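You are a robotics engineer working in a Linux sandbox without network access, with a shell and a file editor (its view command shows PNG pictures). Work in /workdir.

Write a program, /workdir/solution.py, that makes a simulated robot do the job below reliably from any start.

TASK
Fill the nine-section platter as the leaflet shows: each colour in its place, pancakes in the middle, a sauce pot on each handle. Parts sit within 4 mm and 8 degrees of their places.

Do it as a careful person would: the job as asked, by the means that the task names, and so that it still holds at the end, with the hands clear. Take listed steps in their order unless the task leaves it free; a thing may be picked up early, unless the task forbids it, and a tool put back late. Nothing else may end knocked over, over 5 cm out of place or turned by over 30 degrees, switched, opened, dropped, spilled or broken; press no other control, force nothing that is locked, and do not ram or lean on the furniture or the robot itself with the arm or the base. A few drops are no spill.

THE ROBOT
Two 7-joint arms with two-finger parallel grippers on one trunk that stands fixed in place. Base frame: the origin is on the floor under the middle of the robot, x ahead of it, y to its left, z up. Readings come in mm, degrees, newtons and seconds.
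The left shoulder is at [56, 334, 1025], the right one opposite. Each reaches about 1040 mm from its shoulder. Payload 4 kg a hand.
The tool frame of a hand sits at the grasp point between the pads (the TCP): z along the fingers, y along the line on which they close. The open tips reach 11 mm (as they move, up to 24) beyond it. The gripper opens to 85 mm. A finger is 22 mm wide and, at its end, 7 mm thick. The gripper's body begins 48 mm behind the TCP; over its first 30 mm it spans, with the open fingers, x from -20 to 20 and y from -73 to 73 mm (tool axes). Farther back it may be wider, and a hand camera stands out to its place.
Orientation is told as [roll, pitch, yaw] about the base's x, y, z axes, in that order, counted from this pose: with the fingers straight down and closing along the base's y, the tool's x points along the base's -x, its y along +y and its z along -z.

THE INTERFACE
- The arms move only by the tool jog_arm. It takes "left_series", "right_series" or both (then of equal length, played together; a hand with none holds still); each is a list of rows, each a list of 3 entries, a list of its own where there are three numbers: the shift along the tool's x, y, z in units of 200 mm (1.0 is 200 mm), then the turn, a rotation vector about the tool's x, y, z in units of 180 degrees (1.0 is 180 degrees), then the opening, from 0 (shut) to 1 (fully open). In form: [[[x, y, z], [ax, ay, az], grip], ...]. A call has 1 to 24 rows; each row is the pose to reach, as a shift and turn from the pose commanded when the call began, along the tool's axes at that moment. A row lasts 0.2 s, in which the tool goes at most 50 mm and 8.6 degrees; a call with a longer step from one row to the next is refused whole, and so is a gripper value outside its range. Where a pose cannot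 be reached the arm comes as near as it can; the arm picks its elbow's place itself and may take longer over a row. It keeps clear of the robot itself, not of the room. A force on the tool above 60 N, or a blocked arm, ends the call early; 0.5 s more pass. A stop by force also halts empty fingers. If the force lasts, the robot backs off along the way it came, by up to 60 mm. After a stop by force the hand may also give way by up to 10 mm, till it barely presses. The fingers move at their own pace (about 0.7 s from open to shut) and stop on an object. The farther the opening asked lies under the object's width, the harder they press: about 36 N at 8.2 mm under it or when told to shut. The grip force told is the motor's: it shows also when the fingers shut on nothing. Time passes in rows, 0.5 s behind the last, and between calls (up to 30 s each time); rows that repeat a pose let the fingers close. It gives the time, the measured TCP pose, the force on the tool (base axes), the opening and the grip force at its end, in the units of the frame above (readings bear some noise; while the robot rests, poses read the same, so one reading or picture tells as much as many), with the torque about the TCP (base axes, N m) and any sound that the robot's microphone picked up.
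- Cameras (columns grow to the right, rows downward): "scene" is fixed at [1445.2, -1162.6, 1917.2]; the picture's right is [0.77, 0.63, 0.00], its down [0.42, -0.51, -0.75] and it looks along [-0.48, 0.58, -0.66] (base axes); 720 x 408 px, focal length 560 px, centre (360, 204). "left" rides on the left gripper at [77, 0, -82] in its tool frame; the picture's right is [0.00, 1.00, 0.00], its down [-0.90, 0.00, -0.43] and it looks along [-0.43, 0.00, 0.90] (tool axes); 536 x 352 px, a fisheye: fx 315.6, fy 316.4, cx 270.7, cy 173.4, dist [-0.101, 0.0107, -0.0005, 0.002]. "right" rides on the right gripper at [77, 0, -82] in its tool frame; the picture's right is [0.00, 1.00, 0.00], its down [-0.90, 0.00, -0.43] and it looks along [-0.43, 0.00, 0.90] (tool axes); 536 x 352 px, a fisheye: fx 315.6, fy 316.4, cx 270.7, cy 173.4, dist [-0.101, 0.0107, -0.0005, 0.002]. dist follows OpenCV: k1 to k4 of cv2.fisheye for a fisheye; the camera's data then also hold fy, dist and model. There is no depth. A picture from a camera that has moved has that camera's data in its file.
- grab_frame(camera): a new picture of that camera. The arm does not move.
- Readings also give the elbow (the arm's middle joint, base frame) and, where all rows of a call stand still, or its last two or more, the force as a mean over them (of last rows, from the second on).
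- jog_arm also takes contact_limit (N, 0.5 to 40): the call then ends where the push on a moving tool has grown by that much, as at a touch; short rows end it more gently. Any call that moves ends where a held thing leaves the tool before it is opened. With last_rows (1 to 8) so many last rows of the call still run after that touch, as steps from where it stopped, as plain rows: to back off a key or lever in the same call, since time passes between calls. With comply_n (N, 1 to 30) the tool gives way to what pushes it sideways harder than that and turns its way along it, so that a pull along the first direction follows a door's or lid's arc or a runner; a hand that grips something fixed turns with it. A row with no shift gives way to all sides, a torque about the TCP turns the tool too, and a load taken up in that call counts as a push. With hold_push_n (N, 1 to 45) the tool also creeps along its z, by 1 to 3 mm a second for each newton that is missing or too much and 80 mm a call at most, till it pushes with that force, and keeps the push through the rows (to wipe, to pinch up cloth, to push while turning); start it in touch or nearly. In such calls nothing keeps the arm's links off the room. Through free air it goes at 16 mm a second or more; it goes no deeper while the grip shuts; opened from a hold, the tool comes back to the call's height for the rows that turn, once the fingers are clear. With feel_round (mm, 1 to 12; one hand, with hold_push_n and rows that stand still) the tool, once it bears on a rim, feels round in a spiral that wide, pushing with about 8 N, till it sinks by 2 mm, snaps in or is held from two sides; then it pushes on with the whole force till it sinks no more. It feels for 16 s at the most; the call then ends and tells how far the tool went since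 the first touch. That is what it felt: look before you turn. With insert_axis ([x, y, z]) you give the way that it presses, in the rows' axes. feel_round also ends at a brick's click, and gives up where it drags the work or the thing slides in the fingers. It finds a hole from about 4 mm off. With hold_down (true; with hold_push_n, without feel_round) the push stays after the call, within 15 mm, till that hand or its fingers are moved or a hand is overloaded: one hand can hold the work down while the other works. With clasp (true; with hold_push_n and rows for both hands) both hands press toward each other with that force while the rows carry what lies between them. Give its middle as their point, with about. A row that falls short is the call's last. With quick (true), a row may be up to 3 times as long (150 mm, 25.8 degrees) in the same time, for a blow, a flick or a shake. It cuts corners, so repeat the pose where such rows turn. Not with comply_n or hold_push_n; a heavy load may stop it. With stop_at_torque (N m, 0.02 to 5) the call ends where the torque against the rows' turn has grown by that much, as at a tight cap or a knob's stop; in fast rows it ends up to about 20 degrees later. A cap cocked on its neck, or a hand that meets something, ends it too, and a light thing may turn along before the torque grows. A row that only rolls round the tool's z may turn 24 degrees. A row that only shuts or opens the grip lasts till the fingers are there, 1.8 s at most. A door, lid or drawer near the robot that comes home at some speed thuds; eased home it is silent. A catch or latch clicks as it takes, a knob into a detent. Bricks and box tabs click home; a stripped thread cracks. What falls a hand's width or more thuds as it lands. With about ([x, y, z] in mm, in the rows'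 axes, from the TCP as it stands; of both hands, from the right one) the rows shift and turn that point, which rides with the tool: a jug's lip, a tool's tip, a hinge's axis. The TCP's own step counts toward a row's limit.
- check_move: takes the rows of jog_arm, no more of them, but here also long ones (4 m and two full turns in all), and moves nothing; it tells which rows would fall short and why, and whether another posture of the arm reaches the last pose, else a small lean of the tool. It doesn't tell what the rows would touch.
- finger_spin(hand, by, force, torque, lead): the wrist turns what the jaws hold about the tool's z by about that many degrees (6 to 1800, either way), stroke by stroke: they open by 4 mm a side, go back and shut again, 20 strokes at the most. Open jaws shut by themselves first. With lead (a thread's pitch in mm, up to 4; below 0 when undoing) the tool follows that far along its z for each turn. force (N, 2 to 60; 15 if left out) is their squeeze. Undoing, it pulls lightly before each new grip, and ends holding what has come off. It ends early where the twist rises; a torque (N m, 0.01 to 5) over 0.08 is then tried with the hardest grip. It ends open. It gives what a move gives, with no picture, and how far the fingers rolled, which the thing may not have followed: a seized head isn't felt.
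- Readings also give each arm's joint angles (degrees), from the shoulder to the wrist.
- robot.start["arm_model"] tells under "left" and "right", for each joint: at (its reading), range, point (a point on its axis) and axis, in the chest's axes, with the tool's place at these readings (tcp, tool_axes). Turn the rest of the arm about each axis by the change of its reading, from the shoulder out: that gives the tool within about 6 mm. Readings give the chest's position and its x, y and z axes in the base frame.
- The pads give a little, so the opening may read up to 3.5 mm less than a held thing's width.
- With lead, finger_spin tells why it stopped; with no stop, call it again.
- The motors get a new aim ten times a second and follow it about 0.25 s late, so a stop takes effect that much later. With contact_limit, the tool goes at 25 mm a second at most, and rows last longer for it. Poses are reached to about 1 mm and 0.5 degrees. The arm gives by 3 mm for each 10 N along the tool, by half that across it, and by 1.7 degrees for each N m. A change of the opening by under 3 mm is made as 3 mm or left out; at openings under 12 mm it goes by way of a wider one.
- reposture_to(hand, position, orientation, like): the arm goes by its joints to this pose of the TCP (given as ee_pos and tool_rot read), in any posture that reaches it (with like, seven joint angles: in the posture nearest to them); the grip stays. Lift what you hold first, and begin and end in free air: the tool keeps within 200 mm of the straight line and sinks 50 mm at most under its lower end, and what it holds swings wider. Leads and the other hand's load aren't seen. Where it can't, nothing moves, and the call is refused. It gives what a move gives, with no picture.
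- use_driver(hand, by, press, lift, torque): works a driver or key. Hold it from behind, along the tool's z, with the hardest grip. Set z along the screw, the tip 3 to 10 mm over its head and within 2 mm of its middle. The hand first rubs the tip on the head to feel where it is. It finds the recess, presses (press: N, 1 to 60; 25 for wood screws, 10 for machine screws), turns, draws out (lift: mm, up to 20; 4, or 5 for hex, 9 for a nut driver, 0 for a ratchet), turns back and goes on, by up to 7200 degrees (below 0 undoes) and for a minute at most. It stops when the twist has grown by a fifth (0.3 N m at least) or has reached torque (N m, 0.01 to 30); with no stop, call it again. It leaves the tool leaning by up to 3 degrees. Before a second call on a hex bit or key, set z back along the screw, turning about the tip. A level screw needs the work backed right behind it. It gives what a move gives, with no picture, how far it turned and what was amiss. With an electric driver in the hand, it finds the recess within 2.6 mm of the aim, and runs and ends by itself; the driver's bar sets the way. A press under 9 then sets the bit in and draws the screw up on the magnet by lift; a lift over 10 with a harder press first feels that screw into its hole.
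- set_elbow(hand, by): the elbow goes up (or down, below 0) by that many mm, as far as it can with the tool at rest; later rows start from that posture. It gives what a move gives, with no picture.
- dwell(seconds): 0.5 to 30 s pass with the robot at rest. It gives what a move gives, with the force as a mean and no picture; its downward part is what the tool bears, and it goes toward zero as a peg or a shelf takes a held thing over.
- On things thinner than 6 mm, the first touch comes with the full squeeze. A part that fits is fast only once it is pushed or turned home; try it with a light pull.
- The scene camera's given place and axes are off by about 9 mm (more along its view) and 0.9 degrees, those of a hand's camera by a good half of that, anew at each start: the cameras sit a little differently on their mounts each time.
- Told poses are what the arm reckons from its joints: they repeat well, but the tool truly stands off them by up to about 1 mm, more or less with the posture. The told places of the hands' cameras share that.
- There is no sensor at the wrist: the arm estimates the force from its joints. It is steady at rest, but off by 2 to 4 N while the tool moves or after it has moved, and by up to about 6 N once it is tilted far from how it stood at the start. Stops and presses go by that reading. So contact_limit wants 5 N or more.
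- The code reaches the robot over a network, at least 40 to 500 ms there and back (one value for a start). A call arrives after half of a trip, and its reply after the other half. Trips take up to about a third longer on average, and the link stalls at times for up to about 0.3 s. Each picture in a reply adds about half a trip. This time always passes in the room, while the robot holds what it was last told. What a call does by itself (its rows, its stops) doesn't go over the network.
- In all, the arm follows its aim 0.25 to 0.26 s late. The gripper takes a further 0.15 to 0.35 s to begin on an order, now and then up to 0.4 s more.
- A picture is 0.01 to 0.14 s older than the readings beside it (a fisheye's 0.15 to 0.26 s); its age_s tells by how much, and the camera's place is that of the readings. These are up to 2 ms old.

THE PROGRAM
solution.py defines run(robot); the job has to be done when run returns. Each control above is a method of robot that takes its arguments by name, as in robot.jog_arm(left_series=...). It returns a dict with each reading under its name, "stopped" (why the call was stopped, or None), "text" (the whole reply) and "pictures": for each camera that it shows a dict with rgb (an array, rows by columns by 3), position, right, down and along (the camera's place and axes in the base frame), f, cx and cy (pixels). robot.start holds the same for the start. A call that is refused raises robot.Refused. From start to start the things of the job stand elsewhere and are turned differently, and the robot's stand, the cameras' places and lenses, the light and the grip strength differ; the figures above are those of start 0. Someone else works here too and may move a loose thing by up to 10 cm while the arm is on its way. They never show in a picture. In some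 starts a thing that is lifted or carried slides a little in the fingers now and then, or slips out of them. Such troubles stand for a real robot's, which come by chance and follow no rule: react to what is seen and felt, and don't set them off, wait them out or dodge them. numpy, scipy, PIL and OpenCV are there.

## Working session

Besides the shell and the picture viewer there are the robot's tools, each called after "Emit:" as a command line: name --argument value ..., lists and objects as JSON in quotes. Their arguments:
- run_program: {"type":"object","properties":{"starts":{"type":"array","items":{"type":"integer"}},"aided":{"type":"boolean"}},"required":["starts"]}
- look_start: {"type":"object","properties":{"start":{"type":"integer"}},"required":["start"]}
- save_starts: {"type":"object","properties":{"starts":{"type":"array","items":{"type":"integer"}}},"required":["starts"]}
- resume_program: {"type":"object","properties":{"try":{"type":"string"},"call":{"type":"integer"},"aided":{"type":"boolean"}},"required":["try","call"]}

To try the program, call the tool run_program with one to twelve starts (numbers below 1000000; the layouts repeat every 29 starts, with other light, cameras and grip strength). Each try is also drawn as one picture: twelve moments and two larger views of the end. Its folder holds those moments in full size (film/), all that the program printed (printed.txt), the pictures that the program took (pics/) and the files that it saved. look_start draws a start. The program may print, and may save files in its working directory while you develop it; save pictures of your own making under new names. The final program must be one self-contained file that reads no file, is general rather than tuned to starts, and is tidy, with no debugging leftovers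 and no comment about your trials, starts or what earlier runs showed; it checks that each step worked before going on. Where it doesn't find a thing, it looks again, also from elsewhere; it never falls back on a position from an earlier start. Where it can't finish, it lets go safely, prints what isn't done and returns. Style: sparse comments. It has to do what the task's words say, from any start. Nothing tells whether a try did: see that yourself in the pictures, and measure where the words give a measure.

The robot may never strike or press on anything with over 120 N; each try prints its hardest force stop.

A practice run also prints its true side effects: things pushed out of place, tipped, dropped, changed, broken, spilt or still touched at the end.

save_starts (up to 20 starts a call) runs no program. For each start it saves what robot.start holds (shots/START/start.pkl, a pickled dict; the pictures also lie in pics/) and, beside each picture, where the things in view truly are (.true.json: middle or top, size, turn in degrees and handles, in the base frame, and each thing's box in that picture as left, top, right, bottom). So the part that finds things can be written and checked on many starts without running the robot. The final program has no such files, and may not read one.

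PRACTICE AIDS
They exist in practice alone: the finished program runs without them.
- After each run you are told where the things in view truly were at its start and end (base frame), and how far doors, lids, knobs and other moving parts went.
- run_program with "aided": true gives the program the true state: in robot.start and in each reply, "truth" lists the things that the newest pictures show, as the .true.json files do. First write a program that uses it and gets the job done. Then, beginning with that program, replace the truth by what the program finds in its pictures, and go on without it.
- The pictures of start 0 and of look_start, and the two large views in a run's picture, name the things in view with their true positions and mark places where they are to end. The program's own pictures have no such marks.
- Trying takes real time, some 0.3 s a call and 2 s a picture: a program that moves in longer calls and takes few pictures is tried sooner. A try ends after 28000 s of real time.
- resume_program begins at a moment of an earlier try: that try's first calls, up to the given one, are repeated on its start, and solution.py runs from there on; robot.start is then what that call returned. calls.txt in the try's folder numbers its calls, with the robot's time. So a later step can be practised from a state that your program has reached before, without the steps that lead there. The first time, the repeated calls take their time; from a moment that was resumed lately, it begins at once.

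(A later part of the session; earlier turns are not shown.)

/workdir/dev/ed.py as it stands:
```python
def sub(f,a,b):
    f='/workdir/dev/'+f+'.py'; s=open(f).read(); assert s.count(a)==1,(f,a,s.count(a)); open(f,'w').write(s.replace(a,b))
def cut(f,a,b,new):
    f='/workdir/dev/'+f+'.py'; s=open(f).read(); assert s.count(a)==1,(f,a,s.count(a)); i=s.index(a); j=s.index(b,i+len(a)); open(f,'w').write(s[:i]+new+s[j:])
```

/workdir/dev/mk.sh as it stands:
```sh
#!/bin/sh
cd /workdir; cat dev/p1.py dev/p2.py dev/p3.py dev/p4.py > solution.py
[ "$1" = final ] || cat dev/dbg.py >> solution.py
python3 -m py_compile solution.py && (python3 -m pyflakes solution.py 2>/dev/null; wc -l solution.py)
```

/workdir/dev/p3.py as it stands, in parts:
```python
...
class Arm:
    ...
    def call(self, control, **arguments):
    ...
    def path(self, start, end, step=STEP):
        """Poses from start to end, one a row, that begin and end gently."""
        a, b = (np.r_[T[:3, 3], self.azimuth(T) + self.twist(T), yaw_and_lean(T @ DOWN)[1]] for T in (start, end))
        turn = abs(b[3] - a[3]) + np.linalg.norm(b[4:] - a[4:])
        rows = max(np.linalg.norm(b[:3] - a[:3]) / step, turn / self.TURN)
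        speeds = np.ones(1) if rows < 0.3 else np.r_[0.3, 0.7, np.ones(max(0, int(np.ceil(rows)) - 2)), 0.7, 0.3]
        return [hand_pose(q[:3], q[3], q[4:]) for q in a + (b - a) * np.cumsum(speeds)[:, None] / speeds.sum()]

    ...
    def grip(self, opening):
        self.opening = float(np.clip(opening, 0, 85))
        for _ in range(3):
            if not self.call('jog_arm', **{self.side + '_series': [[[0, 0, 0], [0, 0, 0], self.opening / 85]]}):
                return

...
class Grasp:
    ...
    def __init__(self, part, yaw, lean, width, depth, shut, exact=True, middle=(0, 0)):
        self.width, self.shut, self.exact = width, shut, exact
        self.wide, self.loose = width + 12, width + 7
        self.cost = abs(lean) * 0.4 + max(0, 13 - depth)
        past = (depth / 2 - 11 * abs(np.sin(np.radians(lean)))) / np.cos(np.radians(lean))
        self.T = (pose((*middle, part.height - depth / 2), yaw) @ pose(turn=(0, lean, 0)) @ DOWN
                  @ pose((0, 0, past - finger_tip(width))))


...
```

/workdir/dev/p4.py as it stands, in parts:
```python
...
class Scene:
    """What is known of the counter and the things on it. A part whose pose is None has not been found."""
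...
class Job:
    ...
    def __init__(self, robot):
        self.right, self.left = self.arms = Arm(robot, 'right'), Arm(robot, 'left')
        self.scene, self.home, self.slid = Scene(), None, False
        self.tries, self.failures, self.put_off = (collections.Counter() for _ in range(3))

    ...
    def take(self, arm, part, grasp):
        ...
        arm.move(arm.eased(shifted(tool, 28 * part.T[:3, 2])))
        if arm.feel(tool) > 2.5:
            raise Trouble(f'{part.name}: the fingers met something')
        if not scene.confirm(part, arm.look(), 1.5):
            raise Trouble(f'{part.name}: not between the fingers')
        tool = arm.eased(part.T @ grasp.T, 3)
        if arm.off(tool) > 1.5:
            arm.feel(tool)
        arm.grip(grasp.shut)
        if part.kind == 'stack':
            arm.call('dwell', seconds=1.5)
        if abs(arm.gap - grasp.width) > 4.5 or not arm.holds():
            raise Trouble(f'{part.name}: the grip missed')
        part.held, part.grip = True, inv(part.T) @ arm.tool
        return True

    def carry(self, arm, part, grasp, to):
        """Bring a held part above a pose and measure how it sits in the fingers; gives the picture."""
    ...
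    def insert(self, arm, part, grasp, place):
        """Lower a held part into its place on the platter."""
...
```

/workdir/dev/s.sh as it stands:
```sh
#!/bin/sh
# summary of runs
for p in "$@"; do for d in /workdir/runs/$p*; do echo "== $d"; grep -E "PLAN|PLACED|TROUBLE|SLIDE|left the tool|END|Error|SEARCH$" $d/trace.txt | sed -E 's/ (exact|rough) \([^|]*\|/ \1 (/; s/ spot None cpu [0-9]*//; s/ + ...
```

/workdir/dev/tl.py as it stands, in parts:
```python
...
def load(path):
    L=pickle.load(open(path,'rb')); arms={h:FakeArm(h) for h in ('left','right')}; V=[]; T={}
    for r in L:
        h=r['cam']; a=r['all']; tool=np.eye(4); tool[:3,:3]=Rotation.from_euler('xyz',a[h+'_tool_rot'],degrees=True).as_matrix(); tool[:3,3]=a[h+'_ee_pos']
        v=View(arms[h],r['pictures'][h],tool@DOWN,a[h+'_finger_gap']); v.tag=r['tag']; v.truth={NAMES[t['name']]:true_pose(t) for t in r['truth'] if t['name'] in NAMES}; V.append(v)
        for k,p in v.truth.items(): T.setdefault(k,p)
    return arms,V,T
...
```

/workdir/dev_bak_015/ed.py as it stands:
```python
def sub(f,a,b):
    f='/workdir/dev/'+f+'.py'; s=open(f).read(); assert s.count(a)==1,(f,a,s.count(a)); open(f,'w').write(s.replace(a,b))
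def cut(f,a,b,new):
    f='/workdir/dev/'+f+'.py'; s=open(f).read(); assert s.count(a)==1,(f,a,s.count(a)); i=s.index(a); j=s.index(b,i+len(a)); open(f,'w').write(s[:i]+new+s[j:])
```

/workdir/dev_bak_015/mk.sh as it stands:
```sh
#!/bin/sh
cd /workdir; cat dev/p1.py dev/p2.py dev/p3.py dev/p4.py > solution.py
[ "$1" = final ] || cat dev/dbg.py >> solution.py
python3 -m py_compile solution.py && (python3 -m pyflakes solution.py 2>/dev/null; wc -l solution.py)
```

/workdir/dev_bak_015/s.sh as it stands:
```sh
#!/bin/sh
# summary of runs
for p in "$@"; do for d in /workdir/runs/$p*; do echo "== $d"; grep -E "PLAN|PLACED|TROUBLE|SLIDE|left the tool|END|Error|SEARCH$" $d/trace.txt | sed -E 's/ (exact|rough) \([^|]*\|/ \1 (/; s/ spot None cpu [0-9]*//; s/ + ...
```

```bash
cd /workdir; for d in runs/016_*; do echo "== $d"; grep -E "TROUBLE|left the tool|END|Error|SEARCH$|INSPECT$|NONE|rough|PLACED (eight|panc)" $d/trace.txt | sed -E 's/ (exact|rough) \([^|]*\|/ \1 (/; s/ spot None cpu [0-9]*//; s/ +/ /g' | cut -c1-130; done; n=$(grep "grip missed" runs/016_start545/trace.txt | awk '{print $1}'); awk -v n=$n '$1>=n-8 && $1<=n+12' runs/016_start545/trace.txt | sed -E 's/ +/ /g; s/j3 [-0-9.]+ j7 [-0-9.]+//' | cut -c1-170
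```

```text
== runs/016_start302
171 380 INSPECT
180 403 INSPECT
201 447 PLACED eight-sid [ 0. 0.5 -0.2] 0.1 True
207 458 l jog (732.4 323.0 892.7|180.0 t0.4) gap 42.0 2.4 F [1.6, -0.8, 1.7] j3 9.1 j7 2.8 stopped in row 1 (left hand): the held 
217 476 PLACED pancakes [ 1.1 -1. -0.3] 0.0 True
246 528 INSPECT
264 565 INSPECT
272 581 END cpu 26
== runs/016_start394
109 239 PLAN mushroom right rough (-157.5 t0.0) c0 from (624.1 -368.6 852.0|-6.4 t0.0) spot (512.0 -124.0 849.4|0.0 t0.0) cpu 19
114 248 TROUBLE red pepper: not between the fingers
167 347 PLAN mushroom right rough (-157.5 t0.0) c0 from (624.4 -366.8 853.7|-6.4 t0.0) spot (512.0 -124.0 849.4|0.0 t0.0) cpu 21
199 411 INSPECT
218 442 PLACED eight-sid [ 0.5 -0.2 0.3] -0.1 True
233 466 PLACED pancakes [-0.9 0.8 -0.3] 0.0 True
263 514 INSPECT
278 539 INSPECT
286 553 END cpu 27
== runs/016_start485
171 379 INSPECT
189 410 PLACED eight-sid [0.3 0.4 0.3] 0.0 True
204 438 PLACED pancakes [ 0.6 -0.3 -0.2] 0.0 True
232 490 INSPECT
247 522 INSPECT
254 540 END cpu 25
== runs/016_start515
170 344 INSPECT
188 372 PLACED eight-sid [ 0.4 -0.1 0.2] -0.0 True
197 389 l jog (626.6 172.7 956.2|175.7 t0.1) gap 38.4 0.0 F [-1.3, -0.5, 0.4] j3 -4.5 j7 -13.1 stopped in row 9 (left hand): the h
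197 389 TROUBLE what the left hand held slipped out
200 392 SEARCH
223 434 PLACED pancakes [ 0.7 -0.5 -0.2] 0.0 True
251 481 INSPECT
267 510 INSPECT
274 527 END cpu 28
== runs/016_start545
100 212 TROUBLE cucumber: not between the fingers
202 407 INSPECT
220 436 PLACED eight-sid [ 0. -0.1 0.3] 0.0 True
226 446 l jog (720.2 361.2 893.0|-179.7 t0.1) gap 41.7 0.1 F [-1.0, -0.9, -0.2] j3 10.3 j7 6.3 stopped in row 1 (left hand): the h
228 449 TROUBLE pancakes: the grip missed
245 475 PLACED pancakes [-1.8 -0.6 -0.3] 0.0 True
274 521 INSPECT
289 546 INSPECT
297 560 END cpu 27
== runs/016_start577
 82 208 TROUBLE egg yolk: not between the fingers
 87 219 SEARCH
189 443 INSPECT
210 489 PLACED eight-sid [-0.1 0.2 -0. ] -0.0 True
225 517 PLACED pancakes [-0.8 2.4 -0.4] 0.0 True
253 574 INSPECT
269 607 INSPECT
275 620 END cpu 28
== runs/016_start607
189 406 INSPECT
208 438 PLACED eight-sid [ 0.5 -0.1 0.5] -0.0 True
223 463 PLACED pancakes [-1.1 0.2 -0.2] 0.0 True
251 513 INSPECT
265 535 INSPECT
271 547 END cpu 26
== runs/016_start637
169 354 INSPECT
190 395 PLACED eight-sid [ 0.3 -0.3 0.1] -0.2 True
205 422 PLACED pancakes [-0.4 1.1 -0.3] 0.0 True
234 473 INSPECT
255 515 INSPECT
262 533 END cpu 25
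220 436 look l 220
220 436 fit platter OK q0.89 n116 d [-0.1 -0.1 0. ] [ 0. -0. 0.1] (574.2 24.6 850.4|174.4 t0.0)
220 436 fit eight-sided dish OK q0.87 n114 d [ 0. -0.1 0.3] [-0. -0. 0.] (574.2 24.7 855.7|174.4 t0.0)
220 436 PLACED eight-sid [ 0. -0.1 0.3] 0.0 True
220 436 PLAN pancakes left exact (0.0 0.0 39.2|0.0 t0.0) c4 from (720.5 361.4 853.3|-180.0 t0.0) spot None cpu 23
221 440 l jog (721.0 361.4 956.9|179.9 t0.1) gap 55.3 0.1 F [-0.2, -0.8, 1.2]  
222 440 look l 222
222 440 fit pancakes OK q0.81 n46 d [ 0.3 -0. 0.7] [-0. -0. -0.] (720.2 361.4 854.0|-180.0 t0.0)
223 442 l jog (720.2 361.3 921.2|179.8 t0.1) gap 55.3 0.1 F [-1.1, -0.6, -0.2]  
224 444 l jog 7.0 (720.1 361.4 893.3|179.8 t0.1) gap 55.3 0.1 F [-1.0, -1.0, -0.2]  
225 444 look l 225
225 444 fit pancakes OK q0.93 n47 d [ 0.4 -0. -0.8] [-0. -0. 0.] (719.9 361.4 853.1|-180.0 t0.0)
226 446 l jog (720.2 361.2 893.0|-179.7 t0.1) gap 41.7 0.1 F [-1.0, -0.9, -0.2]  stopped in row 1 (left hand): the held thing left the tool; is now the measured one
227 447 l jog (720.2 361.2 893.0|-179.7 t0.1) gap 41.7 1.3 F [-0.9, -1.0, -0.4]  
228 449 l dwe (720.2 361.2 893.0|-179.7 t0.1) gap 41.7 0.1 F [-1.0, -1.1, -0.3]  
228 449 TROUBLE pancakes: the grip missed
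228 449 RECOVER
229 450 l jog (720.2 361.2 893.0|-179.7 t0.1) gap 50.8 0.1 F [-1.1, -1.1, -0.2]  
230 452 l jog (720.5 361.4 960.9|-179.7 t0.1) gap 50.8 0.1 F [0.0, -0.8, -0.3]  
230 452 PLAN pancakes left exact (0.0 0.0 34.2|0.0 t0.0) c0 from (719.9 361.4 853.1|-180.0 t0.0) spot None cpu 24
231 454 l jog (719.6 360.5 952.4|-179.7 t0.1) gap 55.6 0.0 F [-0.7, -0.3, -1.1]  
232 454 look l 232
232 454 fit pancakes OK q0.61 n46 d [-0.5 0.7 -0.2] [-0. 0. 0.] (720.4 360.7 852.9|-180.0 t0.0)
232 454 fit pancakes OK q0.62 n46 d [ 1. 0.5 -1.5] [-0.4 -1.2 -0. ] (718.9 360.9 851.6|-180.0 t1.3)
233 456 l jog (719.8 360.9 914.9|179.8 t0.2) gap 55.6 0.0 F [0.2, -0.8, -0.2]  
234 458 l jog 7.0 (720.6 361.0 887.0|179.8 t0.2) gap 55.6 0.1 F [0.2, -1.8, 0.5]  
235 458 look l 235
235 458 fit pancakes OK q0.58 n47 d [0.1 0.2 0.7] [-0. -0. 0.] (720.3 360.6 853.6|-180.0 t0.0)
235 458 fit pancakes OK q0.60 n48 d [0.5 0.1 0.5] [-0.3 -0.9 0. ] (719.9 360.7 853.4|-180.0 t0.9)
236 459 l jog (720.7 361.0 887.5|179.8 t0.1) gap 40.8 0.9 F [0.1, -1.6, 1.2]  
237 461 l dwe (720.7 361.0 887.5|179.8 t0.1) gap 41.1 1.6 F [0.4, -1.5, 1.4]  
238 464 l jog 15 (720.4 361.1 949.2|179.8 t0.1) gap 40.8 0.7 F [-0.5, -0.8, -1.5]  
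239 468 l jog (575.8 23.7 948.2|129.5 t0.2) gap 40.8 0.8 F [0.2, -0.2, -0.6]  
240 468 look l 240
240 468 fit pancakes OK q0.94 n33 d [-0.6 -0.3 0.6] [-0.1 -0. -0. ] (575.7 23.5 914.9|129.7 t0.1)
240 468 fit pancakes OK q0.99 n33 d [-1. -0.4 1.2] [-0.1 0.3 -0.1] (576.1 23.3 915.5|129.6 t0.2)
240 468 fit platter OK q0.88 n103 d [-0.1 -0.2 -0. ] [ 0. -0. 0.] (574.3 24.8 850.3|174.4 t0.0)
```

View /workdir/runs/016_start577/film.png

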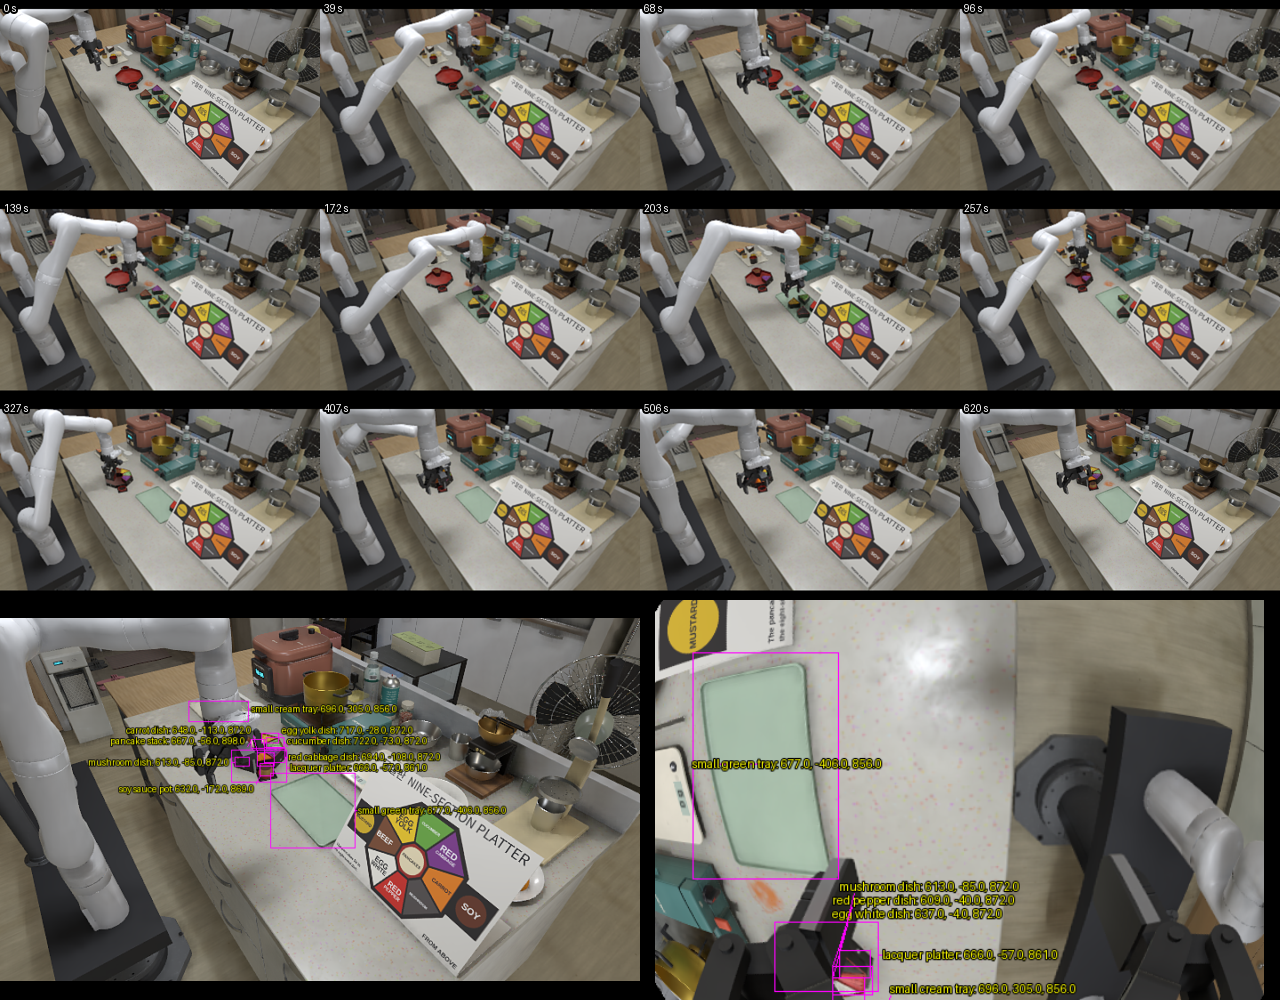

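```bash
cd /workdir; cat > /tmp/e3.py <<'E'
import sys; sys.path.insert(0,'/workdir/dev')
from ed import *
sub('p3',"abs(lean) * 0.4 + max(0, 13 - depth)","abs(lean) * 0.4 + 20 * (depth < 13)")
sub('p4',"""        arm.grip(grasp.shut)
        if part.kind == 'stack':
            arm.call('dwell', seconds=1.5)
""","""        if part.kind == 'stack':
            # The pancakes give way, so each further grip has to be a little narrower.
            arm.grip(grasp.shut - min(0.8 * self.pinches, 2))
            arm.call('dwell', seconds=1.5)
            self.pinches += 1
        else:
            arm.grip(grasp.shut)
""")
sub('p4',"self.scene, self.home, self.slid = Scene(), None, False","self.scene, self.home, self.slid, self.pinches = Scene(), None, False, 0")
E
python3 /tmp/e3.py; dev/mk.sh; grep -h -B1 " dwe " runs/01[156]_*/trace.txt | grep -oE "(jog|dwe).*gap [0-9.]+ [0-9.]+" | sed -E 's/\(.*\) //' | paste - - | tr '\n' ';'; python3 - <<'E'
import json,glob
f=glob.glob('/workdir/shots/*/pics/*left*.true.json')[:1] or glob.glob('/workdir/**/*.true.json',recursive=True)[:5]
for g in f:
    d=json.load(open(g)); print([x for x in (d if isinstance(d,list) else d.get('things',d)) if 'panc' in str(x)])
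E
```

```text
1729 solution.py
jog  gap 39.9 15.0	dwe  gap 41.6 0.4;jog  gap 39.9 2.6	dwe  gap 39.9 1.8;jog  gap 42.0 2.2	dwe  gap 41.5 2.2;jog  gap 41.6 3.0	dwe  gap 41.9 2.5;jog  gap 41.7 2.4	dwe  gap 41.7 2.3;jog  gap 41.2 3.7	dwe  gap 41.2 3.7;jog  gap 40.9 2.9	dwe  gap 40.9 2.5;jog  gap 40.8 2.8	dwe  gap 40.8 2.5;jog  gap 42.0 1.9	dwe  gap 42.0 2.1;jog  gap 40.9 11.0	dwe  gap 41.6 3.1;jog  gap 41.6 4.3	dwe  gap 41.6 4.4;jog  gap 36.9 16.6	dwe  gap 41.6 2.2;jog  gap 40.4 3.7	dwe  gap 40.4 3.6;jog  gap 42.0 2.4	dwe  gap 42.0 2.3;jog  gap 40.2 15.5	dwe  gap 41.6 2.2;jog  gap 41.2 4.1	dwe  gap 41.2 4.1;jog  gap 40.0 3.8	dwe  gap 40.0 4.4;jog  gap 40.3 4.9	dwe  gap 40.3 4.7;jog  gap 41.7 1.3	dwe  gap 41.7 0.1;jog  gap 40.8 0.9	dwe  gap 41.1 1.6;jog  gap 41.7 3.2	dwe  gap 41.7 3.2;jog  gap 41.3 4.4	dwe  gap 41.3 3.1;jog  gap 41.6 3.1	dwe  gap 41.6 2.9;[{'name': 'pancake stack', 'centre': [721.0, 421.0, 867.0], 'size': [46.0, 46.0, 26.0], 'yaw': -91.0, 'tilt': 0, 'foot_top_z': [854.0, 880.0], 'box': [173, 320, 202, 345]}]
```

Emit:
run_program --starts '[515,545,45,120]'

```text
start 515: the program ran to its end; ended at 5415 s after 2982 calls; force stops 0; side effects: gp platter on the floor; gp egg yolk on the floor; gp red cabbage on the floor; picture: runs/017_start515/film.png
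truly, at the start (base frame, mm): lacquer platter middle [630.0, 36.0, 861.0], turned 14.0 degrees; cucumber dish middle [739.0, -315.0, 871.0], turned 92.0 degrees; egg yolk dish middle [653.0, -315.0, 871.0], turned -89.0 degrees; beef dish middle [653.0, -220.0, 871.0], turned -90.0 degrees; egg white dish middle [700.0, 498.0, 871.0], turned 93.0 degrees; red pepper dish middle [739.0, -410.0, 871.0], turned -87.0 degrees; mushroom dish middle [653.0, -410.0, 871.0], turned -94.0 degrees; carrot dish middle [614.0, 492.0, 871.0], turned 96.0 degrees; red cabbage dish middle [739.0, -220.0, 871.0], turned -90.0 degrees; eight-sided dish middle [707.0, 300.0, 877.0], turned 92.0 degrees; pancake stack middle [714.0, 419.0, 867.0], turned -86.0 degrees; mustard pot middle [670.0, 360.0, 868.0], turned -86.0 degrees; soy sauce pot middle [613.0, 361.0, 868.0], turned -90.0 degrees; small cream tray middle [663.0, 400.0, 856.0], turned -86.0 degrees
truly, at the end (base frame, mm): lacquer platter middle [269.0, 59.0, 100.0], turned -65.0 degrees; cucumber dish middle [560.0, 93.0, 867.0], turned -90.0 degrees; egg yolk dish middle [186.0, 291.0, 17.0], turned 174.0 degrees; beef dish middle [166.0, 70.0, 63.0], turned 149.0 degrees; egg white dish middle [464.0, 213.0, 867.0], turned -90.0 degrees; red pepper dish middle [223.0, -13.0, 63.0], turned 76.0 degrees; mushroom dish middle [183.0, -53.0, 63.0], turned 36.0 degrees; carrot dish middle [415.0, -124.0, 867.0], turned 0.0 degrees; red cabbage dish middle [189.0, 21.0, 68.0], turned -153.0 degrees; eight-sided dish middle [584.0, -28.0, 873.0], turned 120.0 degrees; pancake stack middle [713.0, 423.0, 867.0], turned -88.0 degrees; mustard pot middle [487.0, 332.0, 865.0], turned 141.0 degrees; soy sauce pot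 middle [512.0, -125.0, 865.0], turned -129.0 degrees; small cream tray middle [662.0, 405.0, 856.0], turned -88.0 degrees; leaflet middle [696.0, -682.0, 983.0], turned -90.0 degrees; small green tray middle [696.0, -315.0, 856.0], turned -90.0 degrees
truly, parts that move: right island drawer slides from 0 (shut) to 359 (open) mm: 0 at the start, 0 to 0 on the way, 0 at the end; camping stove knob turns from 0 (shut) to 150 (open) degrees: 0 at the start, 0 to 0 on the way, 0 at the end; canister lever turns from 0 (shut) to 45 (open) degrees: 0 at the start, 0 to 0 on the way, 0 at the end; kitchen scale tare button slides from 0 (shut) to 2 (open) mm: -0 at the start, -0 to -0 on the way, -0 at the end; middle island drawer slides from 0 (shut) to 359 (open) mm: 0 at the start, 0 to 0 on the way, 0 at the end; left island drawer slides from 0 (shut) to 359 (open) mm: 0 at the start, 0 to 0 on the way, 0 at the end; rice cooker cook button slides from 0 (shut) to 3 (open) mm: -0 at the start, -0 to -0 on the way, -0 at the end; rice cooker cancel button slides from 0 (shut) to 3 (open) mm: -0 at the start, -0 to -0 on the way, -0 at the end
rs
the platter is not where it was
cucumber: it did not go in
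cucumber: it did not go in
the platter is not where it was
the platter is not where it was
cucumber: it did not go in
the platter is not where it was
cucumber: it did not go in
the platter is not where it was
the platter was not found
the platter was not found
the platter was not found
the platter was not found
the platter was not found
the platter was not found
the platter was not found
the platter was not found
the platter was not found
the platter was not found
the platter was not found
the platter was not found
the platter was not found
the platter was not found
the platter was not found
the platter was not found
the platter was not found
the platter was not found
the platter was not found
the platter was not found
red cabbage: not found
red cabbage: not found
the platter was not found
the platter is not where it was
the platter was not found
what the right hand held slipped out
the platter was not found
the platter was not found
the platter was not found
the platter was not found
the platter is not where it was
the platter was not found
the platter is not where it was
the platter was not found
the platter is not where it was
the platter was not found
the platter is not where it was
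the platter was not found
what the right hand held slipped out
the platter is not where it was
the platter was not found
the platter is not where it was
the platter was not found
the platter is not where it was
the platter was not found
the platter is not where it was
the platter is not where it was
the platter is not where it was
the platter was not found
the platter is not where it was
the platter is not where it was
the platter is not where it was
the platter is not where it was
the platter is not where it was
the platter was not found
the platter is not where it was
the platter is not where it was
the platter is not where it was
the platter is not where it was
the platter is not where it was
what the left hand held slipped out
the platter is not where it was
the platter is not where it was
the platter is not where it was
the platter is not where it was
the platter is not where it was
the platter is not where it was
the platter is not where it was
the platter was not found
the platter was not found
the platter was not found
the platter was not found
the platter was not found
Not in place: cucumber, red cabbage, carrot, egg white, eight-sided dish, pancakes, mustard, soy
The platter is not back where it stood.

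start 545: the program ran to its end; ended at 531 s after 275 calls; force stops 0; side effects: none; picture: runs/017_start545/film.png
truly, at the start (base frame, mm): lacquer platter middle [644.0, 24.0, 861.0], turned 174.0 degrees; cucumber dish middle [702.0, -349.0, 871.0], turned 93.0 degrees; egg yolk dish middle [616.0, -351.0, 871.0], turned -88.0 degrees; beef dish middle [614.0, -256.0, 871.0], turned -88.0 degrees; egg white dish middle [698.0, 438.0, 871.0], turned 99.0 degrees; red pepper dish middle [704.0, -444.0, 871.0], turned -85.0 degrees; mushroom dish middle [618.0, -446.0, 871.0], turned -92.0 degrees; carrot dish middle [622.0, 414.0, 871.0], turned 91.0 degrees; red cabbage dish middle [700.0, -254.0, 871.0], turned -88.0 degrees; eight-sided dish middle [739.0, 247.0, 877.0], turned -80.0 degrees; pancake stack middle [720.0, 361.0, 867.0], turned -80.0 degrees; mustard pot middle [634.0, 240.0, 868.0], turned -64.0 degrees; soy sauce pot middle [615.0, 317.0, 868.0], turned -24.0 degrees; small green tray middle [659.0, -350.0, 856.0], turned -89.0 degrees; small cream tray middle [672.0, 337.0, 856.0], turned -80.0 degrees; middle island drawer middle [564.0, -200.0, 713.0], slid to 0.0 (shut 0.0, open 359.0)
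truly, at the end (base frame, mm): lacquer platter middle [645.0, 25.0, 861.0], turned 174.0 degrees; cucumber dish middle [639.0, -34.0, 872.0], turned 174.0 degrees; egg yolk dish middle [683.0, -21.0, 872.0], turned -141.0 degrees; beef dish middle [704.0, 19.0, 872.0], turned -96.0 degrees; egg white dish middle [691.0, 62.0, 872.0], turned -51.0 degrees; red pepper dish middle [652.0, 84.0, 872.0], turned -6.0 degrees; mushroom dish middle [608.0, 71.0, 872.0], turned 39.0 degrees; carrot dish middle [586.0, 32.0, 872.0], turned 84.0 degrees; red cabbage dish middle [599.0, -13.0, 872.0], turned 129.0 degrees; eight-sided dish middle [646.0, 25.0, 878.0], turned -141.0 degrees; pancake stack middle [645.0, 26.0, 898.0], turned -129.0 degrees; mustard pot middle [766.0, 12.0, 869.0], turned -56.0 degrees; soy sauce pot middle [525.0, 38.0, 869.0], turned -45.0 degrees; small green tray middle [659.0, -350.0, 856.0], turned -89.0 degrees; leaflet middle [673.0, -730.0, 983.0], turned -89.0 degrees; small cream tray middle [672.0, 337.0, 856.0], turned -80.0 degrees
truly, parts that move: middle island drawer slides from 0 (shut) to 359 (open) mm: 0 at the start, 0 to 0 on the way, 0 at the end; right island drawer slides from 0 (shut) to 359 (open) mm: 0 at the start, 0 to 0 on the way, 0 at the end; kitchen scale tare button slides from 0 (shut) to 2 (open) mm: -0 at the start, -0 to -0 on the way, -0 at the end; camping stove knob turns from 0 (shut) to 150 (open) degrees: 0 at the start, 0 to 0 on the way, 0 at the end; canister lever turns from 0 (shut) to 45 (open) degrees: 0 at the start, 0 to 0 on the way, 0 at the end; left island drawer slides from 0 (shut) to 359 (open) mm: 0 at the start, 0 to 0 on the way, 0 at the end; rice cooker cook button slides from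 0 (shut) to 3 (open) mm: -0 at the start, -0 to -0 on the way, -0 at the end; rice cooker cancel button slides from 0 (shut) to 3 (open) mm: -0 at the start, -0 to -0 on the way, -0 at the end
The platter is filled.

start 45: the program ran to its end; ended at 732 s after 374 calls; force stops 0; side effects: none; picture: runs/017_start45/film.png
truly, at the start (base frame, mm): lacquer platter middle [722.0, -61.0, 861.0], turned -87.0 degrees; cucumber dish middle [739.0, -415.0, 871.0], turned 92.0 degrees; egg yolk dish middle [653.0, -415.0, 871.0], turned -89.0 degrees; beef dish middle [653.0, -320.0, 871.0], turned -90.0 degrees; egg white dish middle [703.0, 390.0, 871.0], turned 97.0 degrees; red pepper dish middle [739.0, -510.0, 871.0], turned -87.0 degrees; mushroom dish middle [653.0, -510.0, 871.0], turned -94.0 degrees; carrot dish middle [618.0, 379.0, 871.0], turned 100.0 degrees; red cabbage dish middle [739.0, -320.0, 871.0], turned -90.0 degrees; eight-sided dish middle [736.0, 197.0, 877.0], turned -83.0 degrees; pancake stack middle [722.0, 313.0, 867.0], turned -83.0 degrees; mustard pot middle [656.0, 241.0, 868.0], turned 71.0 degrees; soy sauce pot middle [651.0, 169.0, 868.0], turned 70.0 degrees; small cream tray middle [673.0, 290.0, 856.0], turned -83.0 degrees
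truly, at the end (base frame, mm): lacquer platter middle [721.0, -61.0, 861.0], turned -87.0 degrees; cucumber dish middle [779.0, -58.0, 872.0], turned -86.0 degrees; egg yolk dish middle [758.0, -16.0, 872.0], turned -41.0 degrees; beef dish middle [716.0, -2.0, 872.0], turned 4.0 degrees; egg white dish middle [676.0, -22.0, 872.0], turned 48.0 degrees; red pepper dish middle [661.0, -64.0, 872.0], turned 93.0 degrees; mushroom dish middle [680.0, -105.0, 872.0], turned 138.0 degrees; carrot dish middle [723.0, -120.0, 872.0], turned -176.0 degrees; red cabbage dish middle [765.0, -100.0, 872.0], turned -132.0 degrees; eight-sided dish middle [721.0, -61.0, 878.0], turned -86.0 degrees; pancake stack middle [721.0, -61.0, 898.0], turned -152.0 degrees; mustard pot middle [713.0, 60.0, 869.0], turned 15.0 degrees; soy sauce pot middle [728.0, -181.0, 869.0], turned 6.0 degrees; small green tray middle [696.0, -415.0, 856.0], turned -90.0 degrees; small cream tray middle [673.0, 290.0, 856.0], turned -83.0 degrees
truly, parts that move: camping stove knob turns from 0 (shut) to 150 (open) degrees: 0 at the start, 0 to 0 on the way, 0 at the end; canister lever turns from 0 (shut) to 45 (open) degrees: 0 at the start, 0 to 0 on the way, 0 at the end; middle island drawer slides from 0 (shut) to 359 (open) mm: 0 at the start, 0 to 0 on the way, 0 at the end; left island drawer slides from 0 (shut) to 359 (open) mm: 0 at the start, 0 to 0 on the way, 0 at the end; rice cooker cook button slides from 0 (shut) to 3 (open) mm: -0 at the start, -0 to -0 on the way, -0 at the end; rice cooker cancel button slides from 0 (shut) to 3 (open) mm: -0 at the start, -0 to -0 on the way, -0 at the end; kitchen scale tare button slides from 0 (shut) to 2 (open) mm: -0 at the start, -0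 to -0 on the way, -0 at the end
The platter is filled.

start 120: the program ran to its end; ended at 599 s after 277 calls; force stops 0; side effects: none; picture: runs/017_start120/film.png
truly, at the start (base frame, mm): lacquer platter middle [675.0, -34.0, 861.0], turned 93.0 degrees; cucumber dish middle [739.0, -365.0, 871.0], turned 92.0 degrees; egg yolk dish middle [653.0, -365.0, 871.0], turned -89.0 degrees; beef dish middle [653.0, -270.0, 871.0], turned -90.0 degrees; egg white dish middle [729.0, 442.0, 871.0], turned 88.0 degrees; red pepper dish middle [739.0, -460.0, 871.0], turned -87.0 degrees; mushroom dish middle [653.0, -460.0, 871.0], turned -94.0 degrees; carrot dish middle [643.0, 445.0, 871.0], turned 91.0 degrees; red cabbage dish middle [739.0, -270.0, 871.0], turned -90.0 degrees; eight-sided dish middle [734.0, 278.0, 877.0], turned -154.0 degrees; pancake stack middle [736.0, 363.0, 867.0], turned -91.0 degrees; mustard pot middle [654.0, 238.0, 868.0], turned -15.0 degrees; soy sauce pot middle [636.0, 362.0, 868.0], turned -91.0 degrees; small cream tray middle [684.0, 348.0, 856.0], turned -91.0 degrees; left island drawer middle [564.0, 287.0, 713.0], slid to 0.0 (shut 0.0, open 359.0); leaflet middle [696.0, -732.0, 983.0], turned -90.0 degrees
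truly, at the end (base frame, mm): lacquer platter middle [675.0, -32.0, 861.0], turned 92.0 degrees; cucumber dish middle [733.0, -29.0, 872.0], turned -88.0 degrees; egg yolk dish middle [716.0, 12.0, 872.0], turned -43.0 degrees; beef dish middle [674.0, 28.0, 872.0], turned 2.0 degrees; egg white dish middle [633.0, 9.0, 872.0], turned 47.0 degrees; red pepper dish middle [616.0, -33.0, 872.0], turned 92.0 degrees; mushroom dish middle [635.0, -75.0, 872.0], turned 137.0 degrees; carrot dish middle [678.0, -91.0, 872.0], turned -178.0 degrees; red cabbage dish middle [718.0, -72.0, 872.0], turned -133.0 degrees; eight-sided dish middle [675.0, -31.0, 878.0], turned -133.0 degrees; pancake stack middle [675.0, -32.0, 898.0], turned -105.0 degrees; mustard pot middle [672.0, 90.0, 869.0], turned -73.0 degrees; soy sauce pot middle [680.0, -152.0, 869.0], turned -163.0 degrees; small cream tray middle [684.0, 349.0, 856.0], turned -91.0 degrees; small green tray middle [696.0, -365.0, 856.0], turned -90.0 degrees; leaflet middle [696.0, -732.0, 983.0], turned -90.0 degrees
truly, parts that move: left island drawer slides from 0 (shut) to 359 (open) mm: 0 at the start, 0 to 0 on the way, 0 at the end; right island drawer slides from 0 (shut) to 359 (open) mm: 0 at the start, 0 to 0 on the way, 0 at the end; camping stove knob turns from 0 (shut) to 150 (open) degrees: 0 at the start, 0 to 0 on the way, 0 at the end; canister lever turns from 0 (shut) to 45 (open) degrees: 0 at the start, 0 to 0 on the way, 0 at the end; middle island drawer slides from 0 (shut) to 359 (open) mm: 0 at the start, 0 to 0 on the way, 0 at the end; rice cooker cook button slides from 0 (shut) to 3 (open) mm: -0 at the start, -0 to -0 on the way, -0 at the end; rice cooker cancel button slides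 from 0 (shut) to 3 (open) mm: -0 at the start, -0 to -0 on the way, -0 at the end; kitchen scale tare button slides from 0 (shut) to 2 (open) mm: -0 at the start, -0 to -0 on the way, -0 at the end
what the left hand held slipped out
The platter is filled.
```

```bash
cd /workdir; dev/s.sh 017_start515 | head -70; head -30 runs/017_start515/printed.txt
```

```text
== /workdir/runs/017_start515
 35 74 SLIDE (630.3 36.1 849.7|13.9 t0.0) ['(610.3 36.1 849.7|13.9 t0.0)', '(570.3 16.1 849.7|13.9 t0.0)']
 45 103 PLAN beef right exact (90.0 t0.0) c0 from (652.2 -220.0 852.5|0.5 t0.1)
 62 134 PLACED beef [ 0.9 -0.2 0.3] 0.0 True
 62 134 PLAN red cabbage right exact (90.0 t0.0) c0 from (739.3 -219.1 852.8|0.6 t0.0)
 71 153 r jog (608.9 61.5 941.3|147.2 t0.4) gap 51.2 0.0 F [-1.3, -0.5, 0.4] j3 15.4 j7 -64.1 stopped in row 11 (right hand): the held thing left the 
 71 153 TROUBLE what the right hand held slipped out
 76 165 SEARCH
145 293 TROUBLE red cabbage: not found
145 293 PLAN egg yolk right exact (90.0 t0.0) c0 from (652.5 -315.4 852.8|1.0 t0.1)
162 330 PLACED egg yolk [ 0.4 -0.5 0.6] 0.1 True
162 330 PLAN cucumber right exact (90.0 t0.0) c0 from (739.4 -313.9 853.0|-177.6 t0.0)
177 353 TROUBLE cucumber: it did not go in
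188 373 PLAN mushroom right exact (-90.0 t0.0) c0 from (652.7 -411.5 852.7|-3.2 t0.1)
206 412 PLACED mushroom [0.9 0.1 0.2] -0.0 True
206 412 PLAN red pepper right exact (-90.0 t0.0) c0 from (739.3 -410.8 852.9|3.6 t0.0)
221 440 PLACED red peppe [1. 0.8 0.2] 0.0 True
221 440 PLAN cucumber left exact (90.0 t0.0) c0 from (607.8 68.7 849.7|60.2 t0.0)
237 467 TROUBLE cucumber: it sits askew in the fingers
248 485 PLAN cucumber left exact (90.0 t5.0) c2 from (487.3 404.0 849.7|-0.2 t0.0)
269 518 TROUBLE the platter is not where it was
295 561 PLAN cucumber left exact (90.0 t0.0) c0 from (488.6 400.4 853.8|0.3 t0.1)
320 605 TROUBLE cucumber: it did not go in
330 621 PLAN cucumber left exact (90.0 t5.0) c2 from (488.7 356.2 849.7|-0.1 t0.0)
355 660 TROUBLE cucumber: it did not go in
364 675 PLAN cucumber left exact (90.0 t5.0) c2 from (488.3 332.0 849.7|-0.0 t0.0)
380 700 TROUBLE the platter is not where it was
389 715 PLAN cucumber left exact (90.0 t0.0) c0 from (488.4 331.8 849.7|-0.0 t0.0)
405 740 TROUBLE the platter is not where it was
433 785 PLAN cucumber left exact (90.0 t5.0) c2 from (488.4 306.8 851.3|-0.0 t0.1)
458 829 TROUBLE cucumber: it did not go in
468 844 PLAN cucumber left exact (90.0 t5.0) c2 from (487.8 260.2 849.7|0.1 t0.0)
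484 869 TROUBLE the platter is not where it was
493 883 PLAN cucumber right exact (-90.0 t5.0) c2 from (488.7 259.9 849.7|-0.0 t0.0)
521 931 TROUBLE cucumber: it did not go in
532 952 PLAN cucumber right exact (-90.0 t0.0) c0 from (512.3 187.6 849.7|0.1 t0.0)
551 985 TROUBLE the platter is not where it was
562 1006 PLAN carrot left exact (90.0 t0.0) c0 from (613.3 497.3 852.0|-174.2 t0.0)
574 1030 TROUBLE the platter is not where it was
607 1087 TROUBLE the platter was not found
607 1087 PLAN carrot right exact (-90.0 t0.0) c0 from (416.3 -124.4 849.7|0.2 t0.0)
621 1112 TROUBLE the platter is not where it was
655 1174 TROUBLE the platter was not found
655 1174 PLAN carrot right exact (-90.0 t5.0) c2 from (416.6 -123.9 849.7|-0.2 t0.0)
669 1198 TROUBLE the platter is not where it was
705 1264 TROUBLE the platter was not found
724 1295 PLAN carrot right exact (-90.0 t5.0) c2 from (416.7 -123.1 851.8|0.4 t0.1)
738 1323 TROUBLE the platter is not where it was
774 1389 TROUBLE the platter was not found
774 1389 PLAN carrot right exact (-90.0 t0.0) c0 from (415.7 -123.9 849.7|-0.0 t0.0)
788 1413 TROUBLE the platter is not where it was
823 1478 TROUBLE the platter was not found
823 1478 PLAN carrot left exact (90.0 t5.0) c2 from (416.2 -124.0 849.7|0.0 t0.0)
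834 1497 TROUBLE the platter is not where it was
866 1552 TROUBLE the platter was not found
866 1552 PLAN carrot left exact (90.0 t5.0) c2 from (416.1 -123.8 849.7|0.2 t0.0)
874 1569 l jog (428.3 19.9 945.0|41.4 t5.0) gap 47.9 0.2 F [0.2, 0.6, 1.5] j3 -39.7 j7 84.2 stopped in row 10 (left hand): the held thing left the too
874 1569 TROUBLE what the left hand held slipped out
901 1618 TROUBLE the platter was not found
901 1618 SEARCH
927 1669 PLAN carrot left rough (-157.5 t0.0) c0 from (422.4 6.1 850.3|-43.3 t0.0) spot (416.0 -124.0 849.7|0.0 t0.0) cpu 79
927 1669 PLAN egg white left exact (-90.0 t0.0) c0 from (700.7 501.4 853.5|-178.0 t0.0)
938 1692 TROUBLE the platter is not where it was
971 1753 TROUBLE the platter was not found
971 1753 PLAN egg white left exact (90.0 t0.0) c0 from (464.2 211.9 849.7|0.3 t0.0)
983 1774 TROUBLE the platter is not where it was
1017 1834 TROUBLE the platter was not found
1017 1834 PLAN egg white left exact (-90.0 t5.0) c2 from (463.1 211.8 849.7|-0.3 t0.0)
1029 1855 TROUBLE the platter is not where it was
1063 1918 TROUBLE the platter was not found
red cabbage: not found
cucumber: it did not go in
cucumber: it sits askew in the fingers
the platter is not where it was
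cucumber: it did not go in
cucumber: it did not go in
the platter is not where it was
the platter is not where it was
cucumber: it did not go in
the platter is not where it was
cucumber: it did not go in
the platter is not where it was
the platter was not found
the platter was not found
the platter was not found
the platter was not found
the platter was not found
the platter was not found
the platter was not found
the platter was not found
the platter was not found
the platter was not found
the platter was not found
the platter was not found
the platter was not found
the platter was not found
the platter was not found
the platter was not found
the platter was not found
the platter was not found
```

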